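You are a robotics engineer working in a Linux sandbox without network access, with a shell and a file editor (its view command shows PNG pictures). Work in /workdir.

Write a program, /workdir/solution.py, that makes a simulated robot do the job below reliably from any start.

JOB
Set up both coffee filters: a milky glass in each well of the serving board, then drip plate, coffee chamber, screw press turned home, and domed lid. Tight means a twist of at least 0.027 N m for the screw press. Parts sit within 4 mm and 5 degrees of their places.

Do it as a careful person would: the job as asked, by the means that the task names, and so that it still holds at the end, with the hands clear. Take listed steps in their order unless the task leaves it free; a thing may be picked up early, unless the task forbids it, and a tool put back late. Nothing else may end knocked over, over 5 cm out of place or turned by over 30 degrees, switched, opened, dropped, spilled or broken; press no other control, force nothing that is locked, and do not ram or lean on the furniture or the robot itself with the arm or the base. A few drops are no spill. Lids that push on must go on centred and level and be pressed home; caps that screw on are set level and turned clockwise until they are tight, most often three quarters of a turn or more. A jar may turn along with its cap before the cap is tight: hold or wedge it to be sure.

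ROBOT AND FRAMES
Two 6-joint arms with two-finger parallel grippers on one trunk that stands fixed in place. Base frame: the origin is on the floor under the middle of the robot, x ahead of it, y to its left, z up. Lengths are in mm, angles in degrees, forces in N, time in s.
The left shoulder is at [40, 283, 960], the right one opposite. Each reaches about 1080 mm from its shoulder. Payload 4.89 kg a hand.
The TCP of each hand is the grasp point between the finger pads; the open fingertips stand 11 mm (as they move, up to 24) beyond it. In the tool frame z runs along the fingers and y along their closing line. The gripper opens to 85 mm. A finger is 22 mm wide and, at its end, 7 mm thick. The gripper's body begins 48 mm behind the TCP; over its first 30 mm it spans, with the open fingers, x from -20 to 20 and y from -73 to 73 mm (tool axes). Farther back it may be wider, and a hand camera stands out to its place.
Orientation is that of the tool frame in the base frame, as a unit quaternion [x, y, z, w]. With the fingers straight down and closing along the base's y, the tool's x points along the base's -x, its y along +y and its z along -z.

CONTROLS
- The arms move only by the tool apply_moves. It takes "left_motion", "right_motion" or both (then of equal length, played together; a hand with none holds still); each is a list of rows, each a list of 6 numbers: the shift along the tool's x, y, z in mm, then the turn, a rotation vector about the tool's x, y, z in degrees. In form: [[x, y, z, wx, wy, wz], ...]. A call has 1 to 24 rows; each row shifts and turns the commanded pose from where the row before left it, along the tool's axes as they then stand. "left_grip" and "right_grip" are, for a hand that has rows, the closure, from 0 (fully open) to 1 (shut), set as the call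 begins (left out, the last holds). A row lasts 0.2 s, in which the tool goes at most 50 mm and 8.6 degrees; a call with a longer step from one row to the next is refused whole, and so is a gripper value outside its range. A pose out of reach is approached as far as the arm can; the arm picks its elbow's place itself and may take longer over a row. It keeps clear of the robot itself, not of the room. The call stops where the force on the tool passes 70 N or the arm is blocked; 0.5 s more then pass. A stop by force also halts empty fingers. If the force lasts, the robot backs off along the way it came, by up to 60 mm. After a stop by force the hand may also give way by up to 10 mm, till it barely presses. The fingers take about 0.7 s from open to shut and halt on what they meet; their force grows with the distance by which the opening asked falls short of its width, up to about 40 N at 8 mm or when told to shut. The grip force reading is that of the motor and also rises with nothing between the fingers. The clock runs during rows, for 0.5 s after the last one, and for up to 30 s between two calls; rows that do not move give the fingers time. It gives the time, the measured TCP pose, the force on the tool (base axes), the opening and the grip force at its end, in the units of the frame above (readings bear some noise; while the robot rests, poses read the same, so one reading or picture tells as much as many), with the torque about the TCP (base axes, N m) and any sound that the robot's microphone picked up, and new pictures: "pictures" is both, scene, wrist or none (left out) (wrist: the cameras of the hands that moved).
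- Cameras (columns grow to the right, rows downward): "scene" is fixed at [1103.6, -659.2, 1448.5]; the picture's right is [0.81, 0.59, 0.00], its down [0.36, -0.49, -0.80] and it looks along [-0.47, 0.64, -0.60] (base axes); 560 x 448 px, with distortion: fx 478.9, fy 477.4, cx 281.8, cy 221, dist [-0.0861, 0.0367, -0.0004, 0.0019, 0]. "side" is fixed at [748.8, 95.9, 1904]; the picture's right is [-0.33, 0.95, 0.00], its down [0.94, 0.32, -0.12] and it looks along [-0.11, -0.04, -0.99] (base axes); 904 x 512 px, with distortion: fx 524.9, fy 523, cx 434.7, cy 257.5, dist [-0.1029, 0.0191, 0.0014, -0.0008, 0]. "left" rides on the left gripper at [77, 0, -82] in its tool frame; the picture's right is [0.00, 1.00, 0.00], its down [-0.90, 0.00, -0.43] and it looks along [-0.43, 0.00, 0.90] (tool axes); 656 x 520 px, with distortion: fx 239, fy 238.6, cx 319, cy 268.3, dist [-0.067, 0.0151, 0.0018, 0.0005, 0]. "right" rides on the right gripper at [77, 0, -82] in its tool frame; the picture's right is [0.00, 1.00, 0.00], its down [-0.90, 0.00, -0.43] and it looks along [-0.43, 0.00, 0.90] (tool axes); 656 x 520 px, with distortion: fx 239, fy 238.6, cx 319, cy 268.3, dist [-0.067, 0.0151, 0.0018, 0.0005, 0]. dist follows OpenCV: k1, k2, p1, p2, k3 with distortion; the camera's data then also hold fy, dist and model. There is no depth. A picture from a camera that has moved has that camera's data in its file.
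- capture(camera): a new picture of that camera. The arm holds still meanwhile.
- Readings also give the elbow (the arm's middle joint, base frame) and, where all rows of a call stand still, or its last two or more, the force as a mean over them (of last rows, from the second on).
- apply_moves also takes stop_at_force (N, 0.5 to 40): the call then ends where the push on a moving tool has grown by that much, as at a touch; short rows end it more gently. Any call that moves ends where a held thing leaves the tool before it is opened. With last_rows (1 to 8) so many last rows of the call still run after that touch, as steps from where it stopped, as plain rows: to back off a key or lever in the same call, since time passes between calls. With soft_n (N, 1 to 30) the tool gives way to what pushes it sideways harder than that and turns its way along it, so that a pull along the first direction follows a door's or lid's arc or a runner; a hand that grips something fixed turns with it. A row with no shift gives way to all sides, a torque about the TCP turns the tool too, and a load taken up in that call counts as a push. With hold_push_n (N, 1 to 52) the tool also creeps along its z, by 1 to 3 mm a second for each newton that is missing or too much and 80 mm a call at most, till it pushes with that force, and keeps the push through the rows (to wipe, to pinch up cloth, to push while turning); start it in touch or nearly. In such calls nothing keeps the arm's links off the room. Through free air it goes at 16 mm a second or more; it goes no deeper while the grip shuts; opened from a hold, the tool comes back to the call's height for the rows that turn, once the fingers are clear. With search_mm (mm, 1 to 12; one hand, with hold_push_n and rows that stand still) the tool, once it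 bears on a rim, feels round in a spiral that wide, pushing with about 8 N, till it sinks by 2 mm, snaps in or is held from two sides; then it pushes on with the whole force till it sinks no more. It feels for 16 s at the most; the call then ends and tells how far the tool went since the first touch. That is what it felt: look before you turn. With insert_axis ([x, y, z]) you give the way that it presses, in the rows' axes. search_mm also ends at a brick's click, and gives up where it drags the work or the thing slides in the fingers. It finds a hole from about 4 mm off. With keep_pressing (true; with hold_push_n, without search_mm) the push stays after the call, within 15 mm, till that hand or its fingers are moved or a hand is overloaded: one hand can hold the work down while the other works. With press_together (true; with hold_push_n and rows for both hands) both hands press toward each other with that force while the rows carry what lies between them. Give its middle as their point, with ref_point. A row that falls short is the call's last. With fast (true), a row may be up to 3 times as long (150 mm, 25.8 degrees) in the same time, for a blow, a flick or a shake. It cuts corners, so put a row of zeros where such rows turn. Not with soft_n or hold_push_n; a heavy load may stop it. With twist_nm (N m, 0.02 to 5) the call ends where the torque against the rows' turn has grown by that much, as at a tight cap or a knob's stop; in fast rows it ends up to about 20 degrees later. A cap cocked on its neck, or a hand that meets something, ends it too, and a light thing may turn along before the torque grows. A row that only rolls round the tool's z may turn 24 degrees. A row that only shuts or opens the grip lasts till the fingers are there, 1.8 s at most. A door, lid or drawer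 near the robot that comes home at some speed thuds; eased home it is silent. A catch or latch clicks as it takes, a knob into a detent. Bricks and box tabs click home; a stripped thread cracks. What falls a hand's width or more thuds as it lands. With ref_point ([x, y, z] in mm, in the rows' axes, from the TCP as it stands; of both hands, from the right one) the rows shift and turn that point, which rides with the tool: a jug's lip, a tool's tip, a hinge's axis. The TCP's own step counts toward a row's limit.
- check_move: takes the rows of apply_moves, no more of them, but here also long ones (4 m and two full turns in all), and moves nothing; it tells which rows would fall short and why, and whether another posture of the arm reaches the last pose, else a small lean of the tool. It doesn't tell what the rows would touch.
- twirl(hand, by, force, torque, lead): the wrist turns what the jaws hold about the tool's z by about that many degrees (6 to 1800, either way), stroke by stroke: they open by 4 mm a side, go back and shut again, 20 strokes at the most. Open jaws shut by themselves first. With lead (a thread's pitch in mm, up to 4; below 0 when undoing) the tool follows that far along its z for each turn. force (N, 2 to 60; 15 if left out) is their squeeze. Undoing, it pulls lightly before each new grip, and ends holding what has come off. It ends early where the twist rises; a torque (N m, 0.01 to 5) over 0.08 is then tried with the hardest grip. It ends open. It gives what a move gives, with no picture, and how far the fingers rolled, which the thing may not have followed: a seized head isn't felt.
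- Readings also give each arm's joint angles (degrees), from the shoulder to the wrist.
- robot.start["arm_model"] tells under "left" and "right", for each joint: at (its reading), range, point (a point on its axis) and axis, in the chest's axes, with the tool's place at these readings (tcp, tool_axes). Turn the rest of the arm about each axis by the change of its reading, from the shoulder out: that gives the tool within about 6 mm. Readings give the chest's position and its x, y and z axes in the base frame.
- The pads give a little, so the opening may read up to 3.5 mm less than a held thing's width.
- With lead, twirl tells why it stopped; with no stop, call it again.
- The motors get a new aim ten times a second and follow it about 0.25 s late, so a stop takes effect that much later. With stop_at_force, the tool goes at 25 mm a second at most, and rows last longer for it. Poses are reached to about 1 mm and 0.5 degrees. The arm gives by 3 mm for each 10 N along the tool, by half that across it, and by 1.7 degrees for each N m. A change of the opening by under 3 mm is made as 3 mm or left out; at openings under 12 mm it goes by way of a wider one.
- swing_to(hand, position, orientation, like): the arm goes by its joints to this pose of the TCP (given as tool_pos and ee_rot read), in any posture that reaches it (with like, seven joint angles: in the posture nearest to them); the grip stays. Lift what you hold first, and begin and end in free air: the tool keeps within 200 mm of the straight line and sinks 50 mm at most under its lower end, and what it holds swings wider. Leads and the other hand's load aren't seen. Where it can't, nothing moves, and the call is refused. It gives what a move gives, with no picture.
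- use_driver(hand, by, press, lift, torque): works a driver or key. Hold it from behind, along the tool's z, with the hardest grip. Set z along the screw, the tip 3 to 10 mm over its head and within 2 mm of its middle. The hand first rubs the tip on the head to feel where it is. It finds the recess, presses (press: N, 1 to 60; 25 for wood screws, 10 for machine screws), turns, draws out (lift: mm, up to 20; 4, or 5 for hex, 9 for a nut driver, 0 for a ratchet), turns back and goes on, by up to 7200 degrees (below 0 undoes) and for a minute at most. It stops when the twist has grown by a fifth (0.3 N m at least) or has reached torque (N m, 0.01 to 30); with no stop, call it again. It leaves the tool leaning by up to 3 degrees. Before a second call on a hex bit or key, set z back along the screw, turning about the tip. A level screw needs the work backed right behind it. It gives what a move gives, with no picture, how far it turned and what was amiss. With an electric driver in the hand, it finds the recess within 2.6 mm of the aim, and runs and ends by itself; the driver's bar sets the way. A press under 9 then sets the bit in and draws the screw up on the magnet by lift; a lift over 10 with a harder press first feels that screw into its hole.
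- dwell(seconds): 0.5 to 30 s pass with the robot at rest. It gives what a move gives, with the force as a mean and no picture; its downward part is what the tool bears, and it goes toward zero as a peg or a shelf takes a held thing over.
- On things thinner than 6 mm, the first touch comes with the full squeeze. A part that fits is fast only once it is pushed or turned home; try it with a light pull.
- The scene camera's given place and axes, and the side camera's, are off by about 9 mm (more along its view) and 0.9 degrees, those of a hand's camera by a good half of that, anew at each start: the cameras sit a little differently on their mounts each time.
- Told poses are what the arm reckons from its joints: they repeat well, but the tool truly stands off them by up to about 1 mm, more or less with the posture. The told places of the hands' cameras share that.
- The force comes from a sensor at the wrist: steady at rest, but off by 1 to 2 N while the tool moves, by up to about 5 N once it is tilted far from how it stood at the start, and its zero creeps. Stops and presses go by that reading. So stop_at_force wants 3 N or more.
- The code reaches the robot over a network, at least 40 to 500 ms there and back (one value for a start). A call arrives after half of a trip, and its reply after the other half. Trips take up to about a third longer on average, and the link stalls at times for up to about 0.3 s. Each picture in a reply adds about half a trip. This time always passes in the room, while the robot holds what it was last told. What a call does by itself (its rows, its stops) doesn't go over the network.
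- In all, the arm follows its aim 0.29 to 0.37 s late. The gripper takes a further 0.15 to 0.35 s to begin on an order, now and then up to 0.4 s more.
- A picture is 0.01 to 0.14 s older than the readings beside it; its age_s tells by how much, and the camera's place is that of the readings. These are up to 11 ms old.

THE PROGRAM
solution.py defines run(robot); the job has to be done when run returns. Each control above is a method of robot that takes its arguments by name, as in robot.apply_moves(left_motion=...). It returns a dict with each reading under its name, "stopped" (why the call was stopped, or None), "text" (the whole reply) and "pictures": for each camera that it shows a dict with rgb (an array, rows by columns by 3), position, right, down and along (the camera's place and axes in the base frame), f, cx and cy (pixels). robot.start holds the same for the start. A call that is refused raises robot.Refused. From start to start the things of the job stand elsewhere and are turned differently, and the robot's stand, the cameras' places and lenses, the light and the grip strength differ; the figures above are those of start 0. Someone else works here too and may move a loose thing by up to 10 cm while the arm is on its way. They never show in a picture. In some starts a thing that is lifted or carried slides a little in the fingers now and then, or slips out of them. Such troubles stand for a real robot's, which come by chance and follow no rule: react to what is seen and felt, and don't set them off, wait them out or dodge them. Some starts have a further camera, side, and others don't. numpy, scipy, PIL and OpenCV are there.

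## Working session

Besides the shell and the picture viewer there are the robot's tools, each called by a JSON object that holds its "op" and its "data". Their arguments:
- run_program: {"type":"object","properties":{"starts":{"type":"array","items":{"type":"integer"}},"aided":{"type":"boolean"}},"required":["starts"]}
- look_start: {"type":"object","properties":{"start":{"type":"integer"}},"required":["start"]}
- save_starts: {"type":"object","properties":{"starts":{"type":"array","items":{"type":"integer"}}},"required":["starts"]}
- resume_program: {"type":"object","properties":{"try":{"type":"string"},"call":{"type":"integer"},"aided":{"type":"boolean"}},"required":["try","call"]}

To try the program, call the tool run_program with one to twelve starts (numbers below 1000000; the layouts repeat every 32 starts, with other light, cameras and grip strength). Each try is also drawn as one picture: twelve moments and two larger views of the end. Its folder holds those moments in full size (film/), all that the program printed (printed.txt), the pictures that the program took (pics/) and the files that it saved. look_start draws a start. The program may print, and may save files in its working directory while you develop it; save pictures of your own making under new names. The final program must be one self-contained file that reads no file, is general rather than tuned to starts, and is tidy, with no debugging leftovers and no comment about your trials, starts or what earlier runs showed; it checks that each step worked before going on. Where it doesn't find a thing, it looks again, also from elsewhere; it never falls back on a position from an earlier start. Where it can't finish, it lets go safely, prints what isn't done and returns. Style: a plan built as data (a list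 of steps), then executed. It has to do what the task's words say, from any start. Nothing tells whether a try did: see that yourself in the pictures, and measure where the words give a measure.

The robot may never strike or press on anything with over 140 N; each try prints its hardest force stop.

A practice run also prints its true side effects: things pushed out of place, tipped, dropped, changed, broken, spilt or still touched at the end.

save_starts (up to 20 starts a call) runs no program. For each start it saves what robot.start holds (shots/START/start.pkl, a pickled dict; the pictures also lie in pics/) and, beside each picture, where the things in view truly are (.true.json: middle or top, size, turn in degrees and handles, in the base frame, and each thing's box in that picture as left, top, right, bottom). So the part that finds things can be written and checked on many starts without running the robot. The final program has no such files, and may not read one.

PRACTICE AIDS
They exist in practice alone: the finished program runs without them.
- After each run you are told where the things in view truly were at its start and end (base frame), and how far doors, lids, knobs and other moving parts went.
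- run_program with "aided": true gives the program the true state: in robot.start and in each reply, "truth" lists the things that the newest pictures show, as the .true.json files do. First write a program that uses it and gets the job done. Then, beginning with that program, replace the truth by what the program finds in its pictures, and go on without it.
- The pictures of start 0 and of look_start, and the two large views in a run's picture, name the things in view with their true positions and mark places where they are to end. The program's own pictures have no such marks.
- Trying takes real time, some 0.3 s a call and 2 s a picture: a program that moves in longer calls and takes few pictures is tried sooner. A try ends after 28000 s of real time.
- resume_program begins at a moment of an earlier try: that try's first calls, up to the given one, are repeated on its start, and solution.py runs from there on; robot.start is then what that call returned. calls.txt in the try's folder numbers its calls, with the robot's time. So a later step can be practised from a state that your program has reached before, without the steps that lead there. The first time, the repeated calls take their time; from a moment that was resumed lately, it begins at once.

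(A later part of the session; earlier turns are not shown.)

```bash
cd /workdir && cat src/d_grip.py
```

```text
# ---------------------------------------------------------------- choosing poses

TURNS = np.arange(-165.0, 166.0, 15.0)
HOPELESS = 1e4


@dataclass
class Grip:
    """How an arm is to take a part."""
    cost: float
    arm: Arm
    part: Part
    yaw: float
    lean: float

    def pose(self):
        return hand_at(self.part.upright_foot(), grip_offset(self.part.kind, self.lean), self.yaw, self.lean)


def pose_costs(arm, poses, lift, opening, obstacles, load=NO_LOAD):
    """What each of some poses costs in reach, also when lifted, and in room."""
    spare = np.minimum(arm.spare(poses), arm.spare(raised(poses, lift)))
    gap = arm.clearance(poses, opening, obstacles, load)
    return 0.8 * np.maximum(0, 25 - spare) + 2 * np.maximum(0, 20 - gap) + HOPELESS * ((spare < 3) | (gap < 2))


def rated_poses(arm, foot, offset, lean, *conditions):
    """The hand's poses all round a part, and what each costs."""
    poses = hand_at(foot, offset, arm.heading(foot) + TURNS, lean)
    return poses, pose_costs(arm, poses, *conditions) + 0.03 * abs(TURNS)


def setting_poses(arm, kind, stack, offset, lean):
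    seat = stack[GOES_ON[kind]].foot + kind.rise * UP
    return rated_poses(arm, seat, offset, lean, kind.lip + 30, release_opening(kind),
                       arm.world.obstacles(stack.values()))


def release_opening(kind):
    return min(FULL_OPENING, kind.width + (10 if kind is PRESS else 20))


def hover_height(world, part):
    """How far above its grip a hand stands clear of a part and of its neighbours."""
    return max(world.top + 110 - part.foot[2], part.kind.height + 25) - part.kind.floor


def best_grip(arms, part, stack, failed_yaws=()):
    """The arm, yaw and lean that best take a part and set it on a stack."""
    kind, world, best = part.kind, arms[0].world, None
    obstacles = world.around(part)
    for lean in sorted(np.arange(-kind.max_lean, kind.max_lean + 1, 5.0), key=abs):
        if best and best.cost < abs(lean):
            break
        offset = grip_offset(kind, lean)
        for arm in arms:
            picks, pick_costs = rated_poses(arm, part.upright_foot(), offset, lean, hover_height(world, part) - 10,
                                            kind.opening, obstacles)
            pick_costs += 4 * sum(abs(wrap(picks[:, 3] - yaw)) < 25 for yaw in failed_yaws)
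            set_costs = setting_poses(arm, kind, stack, offset, lean)[1]
            costs = pick_costs + np.min(set_costs + 0.03 * abs(TURNS[:, None] - TURNS), axis=1)
            cost = costs.min() + abs(lean) + 0.5 * max(0, lean - 10)
            if best is None or cost < best.cost:
                best = Grip(cost, arm, part, picks[costs.argmin(), 3], lean)
    return best


def sighting_poses(arm, place, under, kind):
    """Poses near the one that sets a load, from which the camera sees past it to its seat; the best first."""
    shifts = np.vstack([ring(radius, kind.lip + 35, 12)[0] for radius in (45, 70, 95)])
    poses = arm.within_reach(arm.overhead(place + np.pad(shifts, ((0, 0), (0, 2))), kind.width), 5)
    centres, radii = arm.balls(poses, kind.width, arm.load)
    eyes = (poses[:, :3] + tool_axes(poses) @ arm.camera_place)[:, None]
    rays = under.foot + ring(under.kind.radius, under.kind.height, 16)[0] - eyes
    rays /= np.linalg.norm(rays, axis=-1, keepdims=True)
    squares = np.sum((centres - eyes) ** 2, -1) - (radii + 3) ** 2
    hidden = np.einsum("nri,nbi->nrb", rays, centres - eyes) > np.sqrt(np.where(squares > 900, squares, np.inf))[:, None]
    hidden = hidden.any(-1) | (rays @ tool_axes(place) @ arm.camera_axes[:, 2] < 0.75)
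    costs = 100 * hidden.mean(1) + 30 * rays[..., 2].mean(1) + 0.05 * np.linalg.norm((poses - place)[:, :3], axis=1)
    chosen = []
    for pose in poses[np.argsort(costs)]:
        if all(np.linalg.norm(pose - other) > 40 for other in chosen):
            chosen.append(pose)
    return chosen


def best_stroke(arms, stack):
    """The arm, the lean and the rising yaws between which a hand turns a press farthest in one stroke."""
    foot, choices = stack[CHAMBER].foot + PRESS.rise * UP, []
    for arm, lean in itertools.product(arms, (0, 5, 10, 15, 20)):
        widest = 90 if lean else 165
        poses = hand_at(foot, grip_offset(PRESS, lean), arm.heading(foot) + np.arange(-widest, widest + 1, 5), lean)
        room = arm.clearance(poses, release_opening(PRESS), arm.world.obstacles(stack.values()))
        runs, count = label((arm.spare(poses) > 4) & (room > 5))
        for run in range(1, count + 1):
            yaws = poses[runs == run, 3]
            choices.append((np.ptp(yaws) - lean + 0.01 * arm.spare(poses).max(), arm, lean, yaws[0], yaws[-1]))
    merit, *stroke = max(choices, key=lambda choice: choice[0], default=[0])
    if merit < 20:
        raise Unfinished("no hand has the reach and the room to turn it")
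    return stroke


# ---------------------------------------------------------------- standing a fallen part up

LEANS = np.arange(-55, 56, 5)
BODY_GRIPS = {  # the height of the grip, the width there, and the tilt from which the part rights itself
    GLASS: (65, 59, 10), PLATE: (9, 78, 25), CHAMBER: (38, 57, 15), PRESS: (40, 16, 20), LID: (5, 66, 35)}
TURNOVER_LIFT = 60


@dataclass
class Turnover:
    """How an arm is to take a fallen part, and how to let it down again."""
    cost: float
    arm: Arm
    take: np.ndarray
    width: float
    pitch: float      # the part's tilt ahead of the hand, or None if it is taken by its two ends
    put: np.ndarray = None
    load: np.ndarray = None


def body_opening(width):
    return min(FULL_OPENING, width + 20)


def body_offset(width, lean):
    """The TCP of a hand at yaw 0 that holds a part by its body, seen from the place of that grip."""
    return tool_axes(np.r_[0, 0, 0, 0, lean])[:, 2] * (10 - fingertip(width))


def body_load(kind, upright_lean):
    height, width, _ = BODY_GRIPS[kind]
    return load_balls(kind, height * UP + body_offset(width, upright_lean), upright_lean)


def body_grips(part):
    """The ways to close the fingers on a fallen part: the height on its axis, the width, the yaw and the pitch."""
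    kind, (height, width, _) = part.kind, BODY_GRIPS[part.kind]
    for turn in range(0, 360, 30 if part.tilt() > 165 else 180):
        ahead = np.hypot(*part.up[:2]) * np.cos(np.radians(turn))
        yield height, width, part.bearing() + turn, np.degrees(np.arctan2(ahead, part.up[2]))
    if kind in (PRESS, LID) and 70 < part.tilt() < 120:
        yield from ((kind.height / 2, kind.height, part.bearing() + turn, None) for turn in (90, 270))


def body_takes(arm, part):
    """The turnovers, so far without a place to put it, that an arm can begin on a fallen part."""
    world, lifts = arm.world, np.arange(0.0, 9.0, 2.0)
    ground, things = np.vstack([world.board(), [*part.foot[:2], 3000, world.top]]), world.things([part])
    for (height, width, yaw, pitch), lean in itertools.product(body_grips(part), LEANS):
        pose = arm.unwound(hand_at(part.foot + height * part.up, body_offset(width, lean), yaw, lean))
        poses, opening = np.array([raised(pose, lift) for lift in lifts]), body_opening(width)
        low = np.minimum(arm.clearance(poses, width, ground), arm.clearance(poses, opening, ground)) < 1.5
        costs = pose_costs(arm, poses, TURNOVER_LIFT, opening, things) + 3 * lifts + HOPELESS * low
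        meets_palm = part.kind is GLASS and abs(lean + pitch) > 115
        if costs.min() < HOPELESS and not meets_palm:
            yield Turnover(costs.min() + 0.01 * lean ** 2, arm, poses[costs.argmin()], width, pitch)


def free_spots(world, part):
    """Roomy spots on the counter, among the places where the parts stood, not far from a part."""
    places, obstacles = np.array(world.places), world.obstacles([part])
    grid = level_grid(places.min(0)[:2], places.max(0)[:2], world.top, 15).reshape(-1, 3)
    spots = np.vstack([places, np.r_[part.middle()[:2], world.top], grid[Delaunay(places[:, :2]).find_simplex(grid[:, :2]) >= 0]])
    room, chosen = room_around(spots, obstacles) - part.kind.radius, []
    for number in np.argsort(0.08 * np.linalg.norm(spots - part.foot, axis=1) - np.minimum(room, 45)):
        if room[number] > 8 and all(np.linalg.norm(spots[number] - other) > 45 for other in chosen):
            chosen.append(spots[number])
    return chosen[:12]


def best_turnover(arms, part, shunned):
    """The best way to stand a fallen part on a free spot, or else to lay it there so that it can be stood up."""
    kind, world, (height, width, rights_itself) = part.kind, arms[0].world, BODY_GRIPS[part.kind]
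    spots, obstacles, body = free_spots(world, part), world.obstacles([part]), body_points(kind) - height * UP

    @functools.cache
    def puts(arm, lean, pitch, width):
        above = max(21, -np.min(body @ [-np.sin(np.radians(pitch)), 0, np.cos(np.radians(pitch))]))
        rated = [rated_poses(arm, spot + above * UP, body_offset(width, lean), lean, TURNOVER_LIFT,
                             body_opening(width), obstacles, body_load(kind, lean + pitch)) for spot in spots]
        return tuple(np.concatenate(column) for column in zip(*rated))

    def endings(way):
        """The lean and the pitch at which the part may be let down, and what that costs."""
        if way.pitch is None:
            yield way.take[4], 90, 600
            return
        for lean in LEANS:
            pitch = 5 * round(wrap(way.take[4] + way.pitch - lean) / 5)
            if abs(pitch) <= rights_itself:
                yield lean, 0, 0.01 * lean ** 2 + 15 * abs(pitch) / rights_itself
            elif (lean == way.take[4] and abs(pitch) <= 120) or (abs(way.pitch) > 120 and 70 <= abs(pitch) <= 95):
                yield lean, pitch, 300 + abs(pitch) + puts(way.arm, -pitch / 2, pitch, width)[1]

    ways = []
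    for way in (way for arm in arms if spots for way in body_takes(arm, part)):
        way.cost += 150 * sum(np.linalg.norm(way.take - other) < 12 for other in shunned)
        for lean, pitch, extra in endings(way):
            poses, costs = puts(way.arm, lean, pitch, way.width)
            costs = way.cost + costs + extra + 0.05 * np.linalg.norm(poses - way.take, axis=1)
            ways.append(replace(way, cost=costs.min(), put=poses[costs.argmin()], load=body_load(kind, lean + pitch)))
    best = min(ways, key=lambda way: way.cost, default=None)
    if best is None or best.cost >= HOPELESS:
        raise Unfinished(f"the {kind.name} has fallen where no hand has the reach and the room to stand it up")
    return best


# ---------------------------------------------------------------- a part in the fingers

def righting_lean(up):
    """The lean at which a direction in the tool frame points up."""
    return np.degrees(np.arctan2(-up[0], -up[2]))


class Hold:
    """A part between the fingers. Its seat there is its foot in the tool frame and the lean that has it upright."""

    def __init__(self, grip, view):
        self.arm, self.part, self.kind = grip.arm, grip.part, grip.part.kind
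        self.pads = np.array([0, 0, fingertip(self.kind.width) - self.kind.bite])
        place, axes = view.hand
        seat = np.r_[axes.T @ (self.part.foot - place) * [1, 0, 1], grip.lean]
        self.bias = np.zeros(4)
        if np.allclose(self.part.up, UP):
            foot, _, support = fit_part([view], CONTOURS[self.kind], self.part.foot, reaches=(5, 3, 2, 1.5, 1.5))
            if support > LEAST_SUPPORT and abs(axes[:, 1] @ (foot - place)) < 1.5:
                seat[:3] = axes.T @ (foot - place)
            self.bias = self.measure(view, seat, 1.0)[0] - seat
        else:
            seat = self.measure(view, np.r_[seat[:3], righting_lean(axes.T @ self.part.up)], 2.0)[0]
        self.sit(seat)

    def sit(self, seat):
        self.seat = seat
        self.arm.load = load_balls(self.kind, self.offset, self.lean)

    @property
    def lean(self):
        return self.seat[3]

    @property
    def offset(self):
        return -tool_axes(np.r_[0, 0, 0, 0, self.lean]) @ self.seat[:3]

    def foot(self):
        place, axes = self.arm.aim
        return place + axes @ self.seat[:3]

    def measure(self, view, seat, play):
        """The seat that a view shows within some play of a guess, and how well it shows there."""
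        place, axes = view.hand
        swing = np.r_[np.cross(np.radians(axes[:, 1]), axes @ (seat[:3] - self.pads)), axes[:, 1]]
        freedoms = play * np.array([np.r_[axes[:, 0], 0, 0, 0], np.r_[axes[:, 2], 0, 0, 0], swing])
        foot, frame, support = fit_part([view], CONTOURS[self.kind], place + axes @ seat[:3],
                                        axes @ tool_axes(np.r_[0, 0, 0, 0, seat[3]]).T, freedoms,
                                        (4, 3, 2, 1.5) if play > 1 else (2, 1.5))
        return np.r_[axes.T @ (foot - place), righting_lean(axes.T @ frame[:, 2])], support

    def slid_seats(self):
        """Seats that the part may have slid or swung to between the pads."""
        for swing, aside, down in itertools.product((0, -8, 8, -16, 16), (0, -3, 3), (0, 3, 6, 10)):
            turn = Rotation.from_euler("y", -swing, degrees=True)
            yield np.r_[self.pads + turn.apply(self.seat[:3] - self.pads) + [aside, 0, down], self.lean + swing]

    def make_sure(self):
        if abs(self.arm.read("grip_width") - self.kind.width) > 5:
            raise Slipped(f"the {self.kind.name} has left the fingers")

    def support(self, view):
        """How well a view shows the part where it sat before."""
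        self.make_sure()
        return self.measure(view, self.seat + self.bias, 0.1)[1]

    def follow(self, view):
        """Follows the part where it has slid."""
        before = self.support(view)
        if before < 0.65:
            fits = [self.measure(view, seat + self.bias, 2.0) for seat in self.slid_seats()]
            seat, support = max(fits, key=lambda fit: fit[1] - 0.005 * np.linalg.norm(fit[0] - self.bias - self.seat))
            if support > max(before + 0.25, LEAST_SUPPORT):
                self.sit(seat - self.bias)
```

```bash
cd /workdir && cat src/e_job.py
```

```text
# ---------------------------------------------------------------- the steps

TRIES = 6
FALLEN = 12.0      # the tilt from which a part has to be stood up before it is taken
TALLEST = 105.0    # of the things on the counter
BOARD_GAZES = ((0, 15, 240), (90, 0, 240), (160, -30, 260), (-90, 0, 240))    # turn, lean and distance
SURVEYS = (((-430, 70), (-300, -70), (-170, 70), (170, -70), (300, 70), (430, -70)),    # along and across the board
           ((-560, 0), (-380, -170), (-120, -170), (120, -170), (380, -170), (560, 0), (380, 170), (0, 170), (-380, 170)))
NUDGES = ((0, 0), (0, 0), (0, 0), (1.5, 0), (-1.5, 0), (0, 1.5), (0, -1.5))
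TIGHT_TWIST = 0.075    # N m


class Job:
    """The steps of the plan. Each checks its own result, and raises Unfinished where it cannot get there."""

    def __init__(self, robot):
        self.robot, self.world = robot, World()
        self.arms = [Arm(robot, side, self.world) for side in ("left", "right")]
        self.shoulders = np.array([arm.base for arm in self.arms])
        self.high_up = max(arm.pose[2] for arm in self.arms)
        self.board = self.hold = None
        self.views, self.spots = [], []

    def nearest_arm(self, place):
        return min(self.arms, key=lambda arm: np.linalg.norm((arm.base - place)[:2]))

    def park(self, arm):
        goal = np.array([arm.base[0] + 370, 0.9 * arm.base[1], self.high_up, 0, 0])
        if np.linalg.norm(arm.pose[:3] - goal[:3]) > 10:
            arm.travel(goal)

    def make_way(self, arm):
        for other in self.arms:
            if other is not arm:
                self.park(other)
        return arm

    # ---- the board and the parts

    def overviews(self):
        """Views of the whole workplace: those of the start, then new ones with the hands elsewhere."""
        fixed = {name: picture for name, picture in self.robot.start["pictures"].items() if name in ("scene", "side")}
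        yield [View(picture, np.zeros(6)) for picture in fixed.values()]
        for arm, ahead, aside in itertools.product(self.arms, (450, 700), (0.9, 0.3)):
            view = self.make_way(arm).look_from(np.array([ahead, aside * arm.base[1], self.high_up, 0, 10]))
            yield [view] + [View(self.robot.capture(camera=name)["pictures"][name], np.zeros(6)) for name in fixed]

    def take_board(self, board):
        """Notes the board. Until the parts are found, all the counter counts as covered with tall things."""
        self.board, self.world.top = board, board[2]
        self.world.stacks = [{WELL: Part(WELL, well)} for well in wells_of(board)]
        self.world.clutter = np.array([[*board[:2], 3000, board[2] + TALLEST]])

    def find_board(self):
        for views in self.overviews():
            for guess in board_guesses(views, self.shoulders)[:2]:
                target = np.r_[guess[:2], max(guess[2], self.high_up - 400)]
                view = self.make_way(self.nearest_arm(target)).look_at(target, 0, 15, 360)
                for closer in board_guesses([view] + views, self.shoulders)[:2]:
                    board, support = fit_board([view], closer)
                    if support > 0.4:
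                        return self.take_board(board)
        raise Unfinished("it does not show in any picture")

    def survey(self, arm, spots):
        """Views of those of some spots, given along and across the board, that lie on an arm's side."""
        along = np.subtract(*self.world.wells()[::-1]) / WELL_SPACING
        targets = [self.board[:3] + a * along + b * np.cross(UP, along) for a, b in spots]
        targets = [np.r_[max(x, arm.base[0] + 240), y, z] for x, y, z in targets]
        targets = [target for target in targets if self.nearest_arm(target) is arm]
        self.spots += targets
        leans = [np.clip((np.linalg.norm(arm.base - target) - 800) / 6, 0, 20) for target in targets]
        return [self.make_way(arm).look_at(target, 0, lean, 310) for target, lean in zip(targets, leans)]

    def calibrate_cameras(self):
        """Each hand views the board from all sides, which tells how its camera truly sits."""
        boards = []
        for arm in sorted(self.arms, key=lambda arm: np.linalg.norm((arm.base - self.board[:3])[:2])):
            views = []
            for further in (0, 50):
                views += [self.make_way(arm).look_at(self.board[:3], turn + further / 2, lean, distance + further)
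                          for turn, lean, distance in BOARD_GAZES]
                guess = [*board_guesses(views, self.shoulders), self.board][0]
                views += [] if further else self.survey(arm, SURVEYS[0])
                arm.camera_error[:] = 0
                board, support = fit_board(views, self.board if further else guess, arm.camera_error)
                if support > 0.7:
                    break
            else:
                raise Unfinished(f"the board does not show clearly to the {arm.side} camera")
            arm.wells = wells_of(board)
            self.views += views
            boards.append(board)
        self.take_board(np.r_[np.mean(boards, axis=0)[:3], boards[0][3]])

    def on_counter(self, views, low, high):
        """The parts that stand on the counter within a rectangle."""
        return [part for part in find_parts(views, low, high, self.world.top)
                if np.min(np.linalg.norm(self.world.wells() - part.foot, axis=1)) > 45]

    def take_stock(self):
        for spots in ((), *SURVEYS[1:]):
            self.views += [view for arm in self.arms for view in self.survey(arm, spots)]
            low, high = np.min(self.spots, axis=0)[:2] - 170, np.max(self.spots, axis=0)[:2] + 170
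            parts = self.on_counter(self.views, low, high)
            missing = [kind.name for kind in KINDS if sum(part.kind is kind for part in parts) < 2]
            if not missing:
                break
        else:
            raise Unfinished("fewer than two show of: " + ", ".join(missing))
        self.world.loose = [part for kind in KINDS for part in [p for p in parts if p.kind is kind][:2]]
        self.world.places = [part.foot for part in self.world.loose]
        self.world.clutter = np.reshape([part.bounds() for part in parts if part not in self.world.loose], (-1, 4))
        rims = find_rims(self.views, low - 70, high + 70, self.world.top, self.world.obstacles())
        self.world.clutter = np.vstack([self.world.clutter, rims])
        self.views.clear()

    def notice(self, views, middle, reach):
        """Notes where the loose parts near a place stand now, and returns those that show."""
        found, seen = self.on_counter(views, middle[:2] - reach, middle[:2] + reach), []
        pairs = [(new, old) for new in found for old in self.world.loose if new.kind is old.kind]
        for new, old in sorted(pairs, key=lambda pair: gap_between(*pair)):
            moved = np.linalg.norm(new.foot - old.foot)
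            if new in found and old not in seen and moved < reach:
                old.foot = new.foot if moved > 10 else old.foot
                found.remove(new)
                seen.append(old)
        return seen

    def candidates(self, part):
        """Looks ever farther around a part's last place. Yields poses that it may have, and how well each shows."""
        kind, last = part.kind, np.r_[part.middle()[:2], self.world.top]
        seats = [Part(kind, stack[GOES_ON[kind]].foot + kind.rise * UP) for stack in self.world.stacks
                 if np.linalg.norm(stack[WELL].foot - last) < 150]
        for middle in (last, *last + ring(220, 0, 6)[0]):
            arm = self.make_way(self.nearest_arm(middle))
            views = [arm.look_at(np.r_[max(spot[0], arm.base[0] + 240), spot[1:]], 0, 10, 300)
                     for spot in middle + ring(70, 0, 4)[0]]
            self.notice(views, middle, 170)
            guesses = itertools.chain([part], seats, fallen_guesses(views, self.world, part, middle, 150))
            for guess in find_fallen(views, self.world, part, guesses):
                arm = self.make_way(self.nearest_arm(guess.foot))
                found, support = fit_any_way([arm.look_at(guess.middle(), turn, 10, 220) for turn in (-35, 35)], guess)
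                if could_rest(found, self.world, part):
                    yield found, support

    def search(self, part):
        """Finds a part that is not where it was; it may have fallen over."""
        found, best = None, 0.5
        for candidate, support in self.candidates(part):
            if support > best:
                found, best = candidate, support
            if best > 0.65:
                break
        if found is None:
            raise Unfinished(f"the {part.kind.name} is not to be found")
        if part.kind is CHAMBER:
            arm = self.make_way(self.nearest_arm(found.foot))
            along = (found.bearing() - arm.heading(found.foot) + 90) % 180 - 90 if found.tilt() > FALLEN else 0
            found = open_end_up(arm.look_at(found.middle(), along, 30 * np.hypot(*found.up[:2]), 220), found)
        level = found.tilt() < 4 and abs(found.foot[2] - self.world.top) < 4
        part.foot, part.up = (np.r_[found.middle()[:2], self.world.top], UP) if level else (found.foot, found.up)

    def stand_up(self, part, shunned):
        """Takes a fallen part by its body, turns it and lets it down on a free spot; then looks how it stands."""
        way = best_turnover(self.arms, part, shunned)
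        arm, opening = self.make_way(way.arm), body_opening(way.width)
        shunned.append(way.take)
        arm.look_from(raised(way.take, TURNOVER_LIFT), opening=opening)
        arm.glide([way.take], 5, stop_at_force=4)
        if arm.pose[2] - way.take[2] < 5 and abs(arm.grip(0) - way.width) < 7:
            self.world.loose.remove(part)
            arm.load = way.load
            if not arm.travel(raised(way.put, TURNOVER_LIFT), rise=TURNOVER_LIFT):
                arm.glide([raised(way.put, 25)], 12)
            arm.glide([raised(arm.pose, way.put[2] - 5 - arm.pose[2])], 3, stop_at_force=4)
            part.foot, part.up = np.r_[arm.pose[:2], self.world.top], UP
            self.world.loose.append(part)
            arm.load = NO_LOAD
        arm.grip(opening)
        self.withdraw(arm, TURNOVER_LIFT)
        self.search(part)

    # ---- taking a part

    def choose_part(self, kind, well):
        """Of the loose parts of a kind, the one whose way to this well leaves the best way for the other."""
        def cost(part, stack):
            return best_grip(self.arms, part, stack).cost + 0.03 * np.linalg.norm(part.foot - stack[WELL].foot)

        stacks = [self.world.stacks[well], self.world.stacks[1 - well]]
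        orders = itertools.permutations(part for part in self.world.loose if part.kind is kind)
        return min(orders, key=lambda order: sum(map(cost, order, stacks)))[0]

    @staticmethod
    def still_there(part, view, reach=6.0):
        """Whether a view shows a part near its place; if so, that is measured anew."""
        foot = find_again([view], part.kind, part.foot, reach)
        if foot is not None:
            part.foot = foot
        return foot is not None

    def locate(self, part, view, reach=6.0):
        """The same for a part that is to be taken: off the counter it may stand askew."""
        askew = find_askew(view, part) if part.foot[2] > self.world.top + 3 else None
        if askew:
            part.foot, part.up = askew
        return bool(askew) or self.still_there(part, view, reach)

    def reach_for(self, grip, wary):
        """Brings the open fingers round a part, looking at it on the way. Tells whether they got there.

        The fingers hide much of it at last, so only a wary hand turns back when it does not show between them.
        """
        arm, part, kind = self.make_way(grip.arm), grip.part, grip.part.kind
        hover, planned = hover_height(self.world, part), grip.pose()
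        view = arm.look_from(raised(planned, hover), opening=kind.opening)
        seen = self.notice([view], part.foot, 150) if part.foot[2] < self.world.top + 3 else []
        if not self.locate(part, view, 11) and part not in seen:
            self.search(part)
            return False
        room = arm.clearance(grip.pose()[None], kind.opening, self.world.around(part))
        if np.linalg.norm(grip.pose() - planned) > 6 or room < 1 or part.tilt() > FALLEN:
            return False
        arm.glide([raised(grip.pose(), kind.height - kind.floor + 14)], look=True)
        if self.locate(part, arm.settled_view()):
            pose, between = grip.pose(), replace(part)
            if not arm.glide([raised(pose, kind.height - kind.floor + 10), pose], 5, stop_at_force=4, look=True):
                if (self.locate(between, arm.view()) or not wary) and np.linalg.norm(between.foot - part.foot) < 3:
                    return True
        arm.glide([arm.within_reach(raised(arm.pose, grip.pose()[2] + hover - arm.pose[2]))], 20)
        return False

    def pick(self, part, stack):
        shunned, yaws = [], []
        for attempt in range(TRIES):
            while part.tilt() > FALLEN:
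                if len(shunned) == TRIES:
                    raise Unfinished("it has fallen over and does not stay upright")
                self.stand_up(part, shunned)
            grip = best_grip(self.arms, part, stack, yaws)
            yaws.append(grip.yaw)
            if grip.cost >= HOPELESS:
                raise Unfinished("no hand has the reach and the room to carry it there")
            if self.reach_for(grip, wary=attempt % 2 == 0):
                if abs(grip.arm.grip(0, look=True) - part.kind.width) < 4:
                    self.hold = Hold(grip, grip.arm.settled_view())
                    self.world.loose.remove(part)
                    return
                grip.arm.grip(part.kind.opening)
        raise Unfinished("the fingers do not get hold of it")

    # ---- setting it down

    def setting_pose(self, stack):
        hold = self.hold
        poses, costs = setting_poses(hold.arm, hold.kind, stack, hold.offset, hold.lean)
        return poses[np.argmin(costs + 0.05 * abs(poses[:, 3] - hold.arm.pose[3]))]

    def sight_seat(self, stack):
        """Carries the load to beside its seat, and measures what it is to be set on."""
        hold, under = self.hold, stack[GOES_ON[self.hold.kind]]
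        poses = sighting_poses(hold.arm, self.setting_pose(stack), under, hold.kind)
        for pose, reach in zip(poses, (6, 6, 20, 40)):
            pose[4] = hold.lean
            rise = max(0, self.world.top + BOARD_HEIGHT + 10 - hold.foot()[2])
            view = hold.arm.look_from(pose, rise=rise)
            hold.follow(view)
            view.cover(hold.arm.load)
            if self.still_there(under, view, reach):
                return
        raise Unfinished(f"the {under.kind.name} is not where it was")

    def lower(self, seat, yaw, wary):
        """Lowers the load until it bears, and tells whether that is in its seat."""
        hold, arm, kind = self.hold, self.hold.arm, self.hold.kind
        above = lambda height: hand_at(seat + height * UP, hold.offset, yaw, hold.lean)
        if hold.support(arm.look_from(above(kind.lip + 12))) < LEAST_SUPPORT and wary:
            return False
        arm.glide([above(kind.lip + 8), above(kind.lip + 4)], 8)
        arm.glide([above(-8)], 2.5, stop_at_force=4)
        hold.make_sure()
        if hold.foot()[2] - seat[2] > kind.lip / 2 + 0.5:
            return False
        if kind in (PRESS, LID):
            arm.glide([above(-14)], 2.5, stop_at_force=12)
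        return True

    def put(self, stack):
        kind = self.hold.kind
        for attempt, nudge in enumerate(NUDGES):
            self.sight_seat(stack)
            seat = stack[GOES_ON[kind]].foot + [*nudge, kind.rise]
            if self.lower(seat, self.setting_pose(stack)[3], wary=attempt == 0):
                self.hold.part.foot, self.hold.part.up = np.r_[self.hold.foot()[:2], seat[2]], UP
                stack[kind] = self.hold.part
                return
        raise Unfinished("it does not go into its seat")

    def release(self):
        """Opens, draws the fingers up past the part, and returns a view of it."""
        arm, kind = self.hold.arm, self.hold.kind
        self.hold, arm.load = None, NO_LOAD
        arm.grip(release_opening(kind))
        return self.withdraw(arm, kind.height - kind.floor + 15)

    @staticmethod
    def withdraw(arm, height):
        clear = raised(arm.pose, height)
        arm.glide(arm.within_reach(np.linspace(arm.pose, clear, 5)), 20)
        arm.glide([arm.within_reach(raised(clear, 15))], 20, opening=FULL_OPENING, look=True)
        return arm.settled_view()

    def sits_well(self, stack, kind, view, leeway):
        """Whether a part shows level and in its place."""
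        part, under = stack[kind], stack[GOES_ON[kind]]
        if kind is PRESS:
            return self.still_there(under, view) and press_height(view, under.foot) < PRESS.rise + 5
        if not self.still_there(part, view):
            return False
        axes = fit_part([view], CONTOURS[kind], part.foot, freedoms=NEARLY_LEVEL)[1]
        return axes[2, 2] > np.cos(np.radians(leeway + 1)) and np.linalg.norm((part.foot - under.foot)[:2]) < leeway

    def recover(self):
        """Lets go of what has slipped, and finds where it went."""
        part = self.hold.part
        part.foot, part.up = np.r_[self.hold.foot()[:2], self.world.top], UP
        self.world.loose.append(part)
        self.release()
        self.search(part)

    def carry_to(self, stack, part):
        for attempt in range(TRIES):
            if part.kind in stack:
                self.world.loose.append(stack.pop(part.kind))
            self.pick(part, stack)
            try:
                self.put(stack)
            except Slipped:
                self.recover()
                continue
            if self.sits_well(stack, part.kind, self.release(), min(3 + 0.5 * attempt, 4)):
                return
        raise Unfinished("it does not stay in its seat")

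    def set_part(self, kind, well):
        self.carry_to(self.world.stacks[well], self.choose_part(kind, well))

    # ---- the screw press

    def turn_until_tight(self, arm, pose, lean, low, high, push):
        """Turns the knob clockwise, stroke by stroke. The push keeps the chamber from turning along.

        Returns whether the twist rose, and rose again at once on a new grip.
        """
        def turn(start, end, depth, **options):
            count = int(np.ceil(abs(end - start) / (8 if lean else 23))) + 1
            return arm.follow([pose(yaw, -depth) for yaw in np.linspace(start, end, count)], **options)

        yaw, depth, turned, resisted = (low + high) / 2, 0.5 * push, 0, False
        for start in itertools.cycle((high, high - min(80, (high - low) / 3))):
            turn(yaw, start, 0)
            if abs(arm.grip(0) - PRESS.width) > 4:
                raise Unfinished("the fingers miss the knob")
            unloaded = arm.read("contact_force")[2]
            for _ in range(3):
                arm.glide([pose(start, -depth)], 4)
                force = arm.read("contact_force")[2] - unloaded
                if abs(force - push) < 1.5:
                    break
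                depth = np.clip(depth + 0.5 * (push - force), 2, 0.9 * push)
            stopped = turn(start, low, depth, twist_nm=TIGHT_TWIST)
            yaw = np.clip(arm.pose[3], low, start)
            arm.glide([pose(yaw, 0)], 5)
            arm.grip(PRESS.width + 9)
            tight, resisted = bool(stopped) and resisted and start - yaw < 60, bool(stopped)
            turned += max(start - yaw, 60)
            if tight or turned > 2700:
                turn(yaw, (low + high) / 2, 0)
                return tight

    def turn_home(self, well):
        stack = self.world.stacks[well]
        chamber = stack[CHAMBER]
        arm, lean, low, high = best_stroke(self.arms, stack)
        middle = (low + high) / 2

        def pose(yaw, height):
            aside = arm.well_below(chamber.foot) - chamber.foot
            axis = chamber.foot + aside * min(1, 2 / (np.linalg.norm(aside) + 1e-6))
            return hand_at(axis + (PRESS.rise - 1.5 + height) * UP, grip_offset(PRESS, lean), yaw, lean)

        view = self.make_way(arm).look_from(pose(middle, 50), opening=FULL_OPENING)
        for push in (12, 16):
            if not self.still_there(chamber, view):
                raise Unfinished("the chamber is not where it was")
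            arm.grip(PRESS.width + 10)
            if arm.glide(arm.within_reach([pose(middle, height) for height in (28, 20, 12, 6, 0)]), 5, stop_at_force=6):
                raise Unfinished("the fingers do not get round the knob")
            tight = self.turn_until_tight(arm, pose, lean, low, high, push)
            view = self.withdraw(arm, 35)
            if tight and self.still_there(chamber, view) and press_height(view, chamber.foot) < HOME_RISE + 2.5:
                stack[PRESS].foot = chamber.foot + HOME_RISE * UP
                return
        raise Unfinished("it does not come tight")

    # ---- the end

    def lid_sits(self, stack):
        lid = stack[LID]
        arm = self.make_way(self.nearest_arm(lid.foot))
        return any(self.sits_well(stack, LID, arm.look_at(lid.foot, turn, 10, 190), 4)
                   and np.linalg.norm(lid.foot - arm.well_below(lid.foot)) < 4 for turn in (0, 40, -40))

    def inspect(self):
        """Looks at the finished filters once more, and sets again a lid that has shifted."""
        for _ in range(3):
            amiss = [stack for stack in self.world.stacks if not self.lid_sits(stack)]
            if not amiss:
                return
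            for stack in amiss:
                self.carry_to(stack, stack[LID])
        raise Unfinished("a lid does not stay in its place")

    def clear_hands(self):
        """Puts back whatever is still held, and takes both hands away."""
        if self.hold:
            arm, back = self.hold.arm, self.hold.part.foot
            poses, costs = rated_poses(arm, back, self.hold.offset, self.hold.lean, 30,
                                       release_opening(self.hold.kind), self.world.obstacles())
            arm.travel(raised(poses[costs.argmin()], 20), rise=10)
            arm.glide([raised(poses[costs.argmin()], -8)], 2.5, stop_at_force=4)
            self.release()
        for arm in self.arms:
            if arm.read("grip_width") < PRESS.width + 5:
                arm.grip(PRESS.width + 10)
            self.park(arm)


# ---------------------------------------------------------------- the plan

@dataclass(frozen=True)
class Step:
    title: str
    action: object
    arguments: tuple = ()


def make_plan():
    plan = [Step("find the serving board", Job.find_board),
            Step("calibrate the hand cameras", Job.calibrate_cameras),
            Step("find the parts", Job.take_stock)]
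    for kind, well in itertools.product(KINDS, (0, 1)):
        plan.append(Step(f"set the {kind.name} of filter {well + 1}", Job.set_part, (kind, well)))
        if kind is PRESS:
            plan.append(Step(f"turn the {kind.name} of filter {well + 1} home", Job.turn_home, (well,)))
    return plan + [Step("inspect both filters", Job.inspect)]


def run(robot):
    job, plan = Job(robot), make_plan()
    for number, step in enumerate(plan):
        try:
            step.action(job, *step.arguments)
        except (Unfinished, robot.Refused) as reason:
            print(f"Could not {step.title}: {reason}.")
            print("Not done: " + "; ".join(left.title for left in plan[number:]) + ".")
            break
    else:
        print("Both filters are set up.")
    try:
        job.clear_hands()
    except robot.Refused as reason:
        print(f"Could not take the hands away: {reason}.")
```

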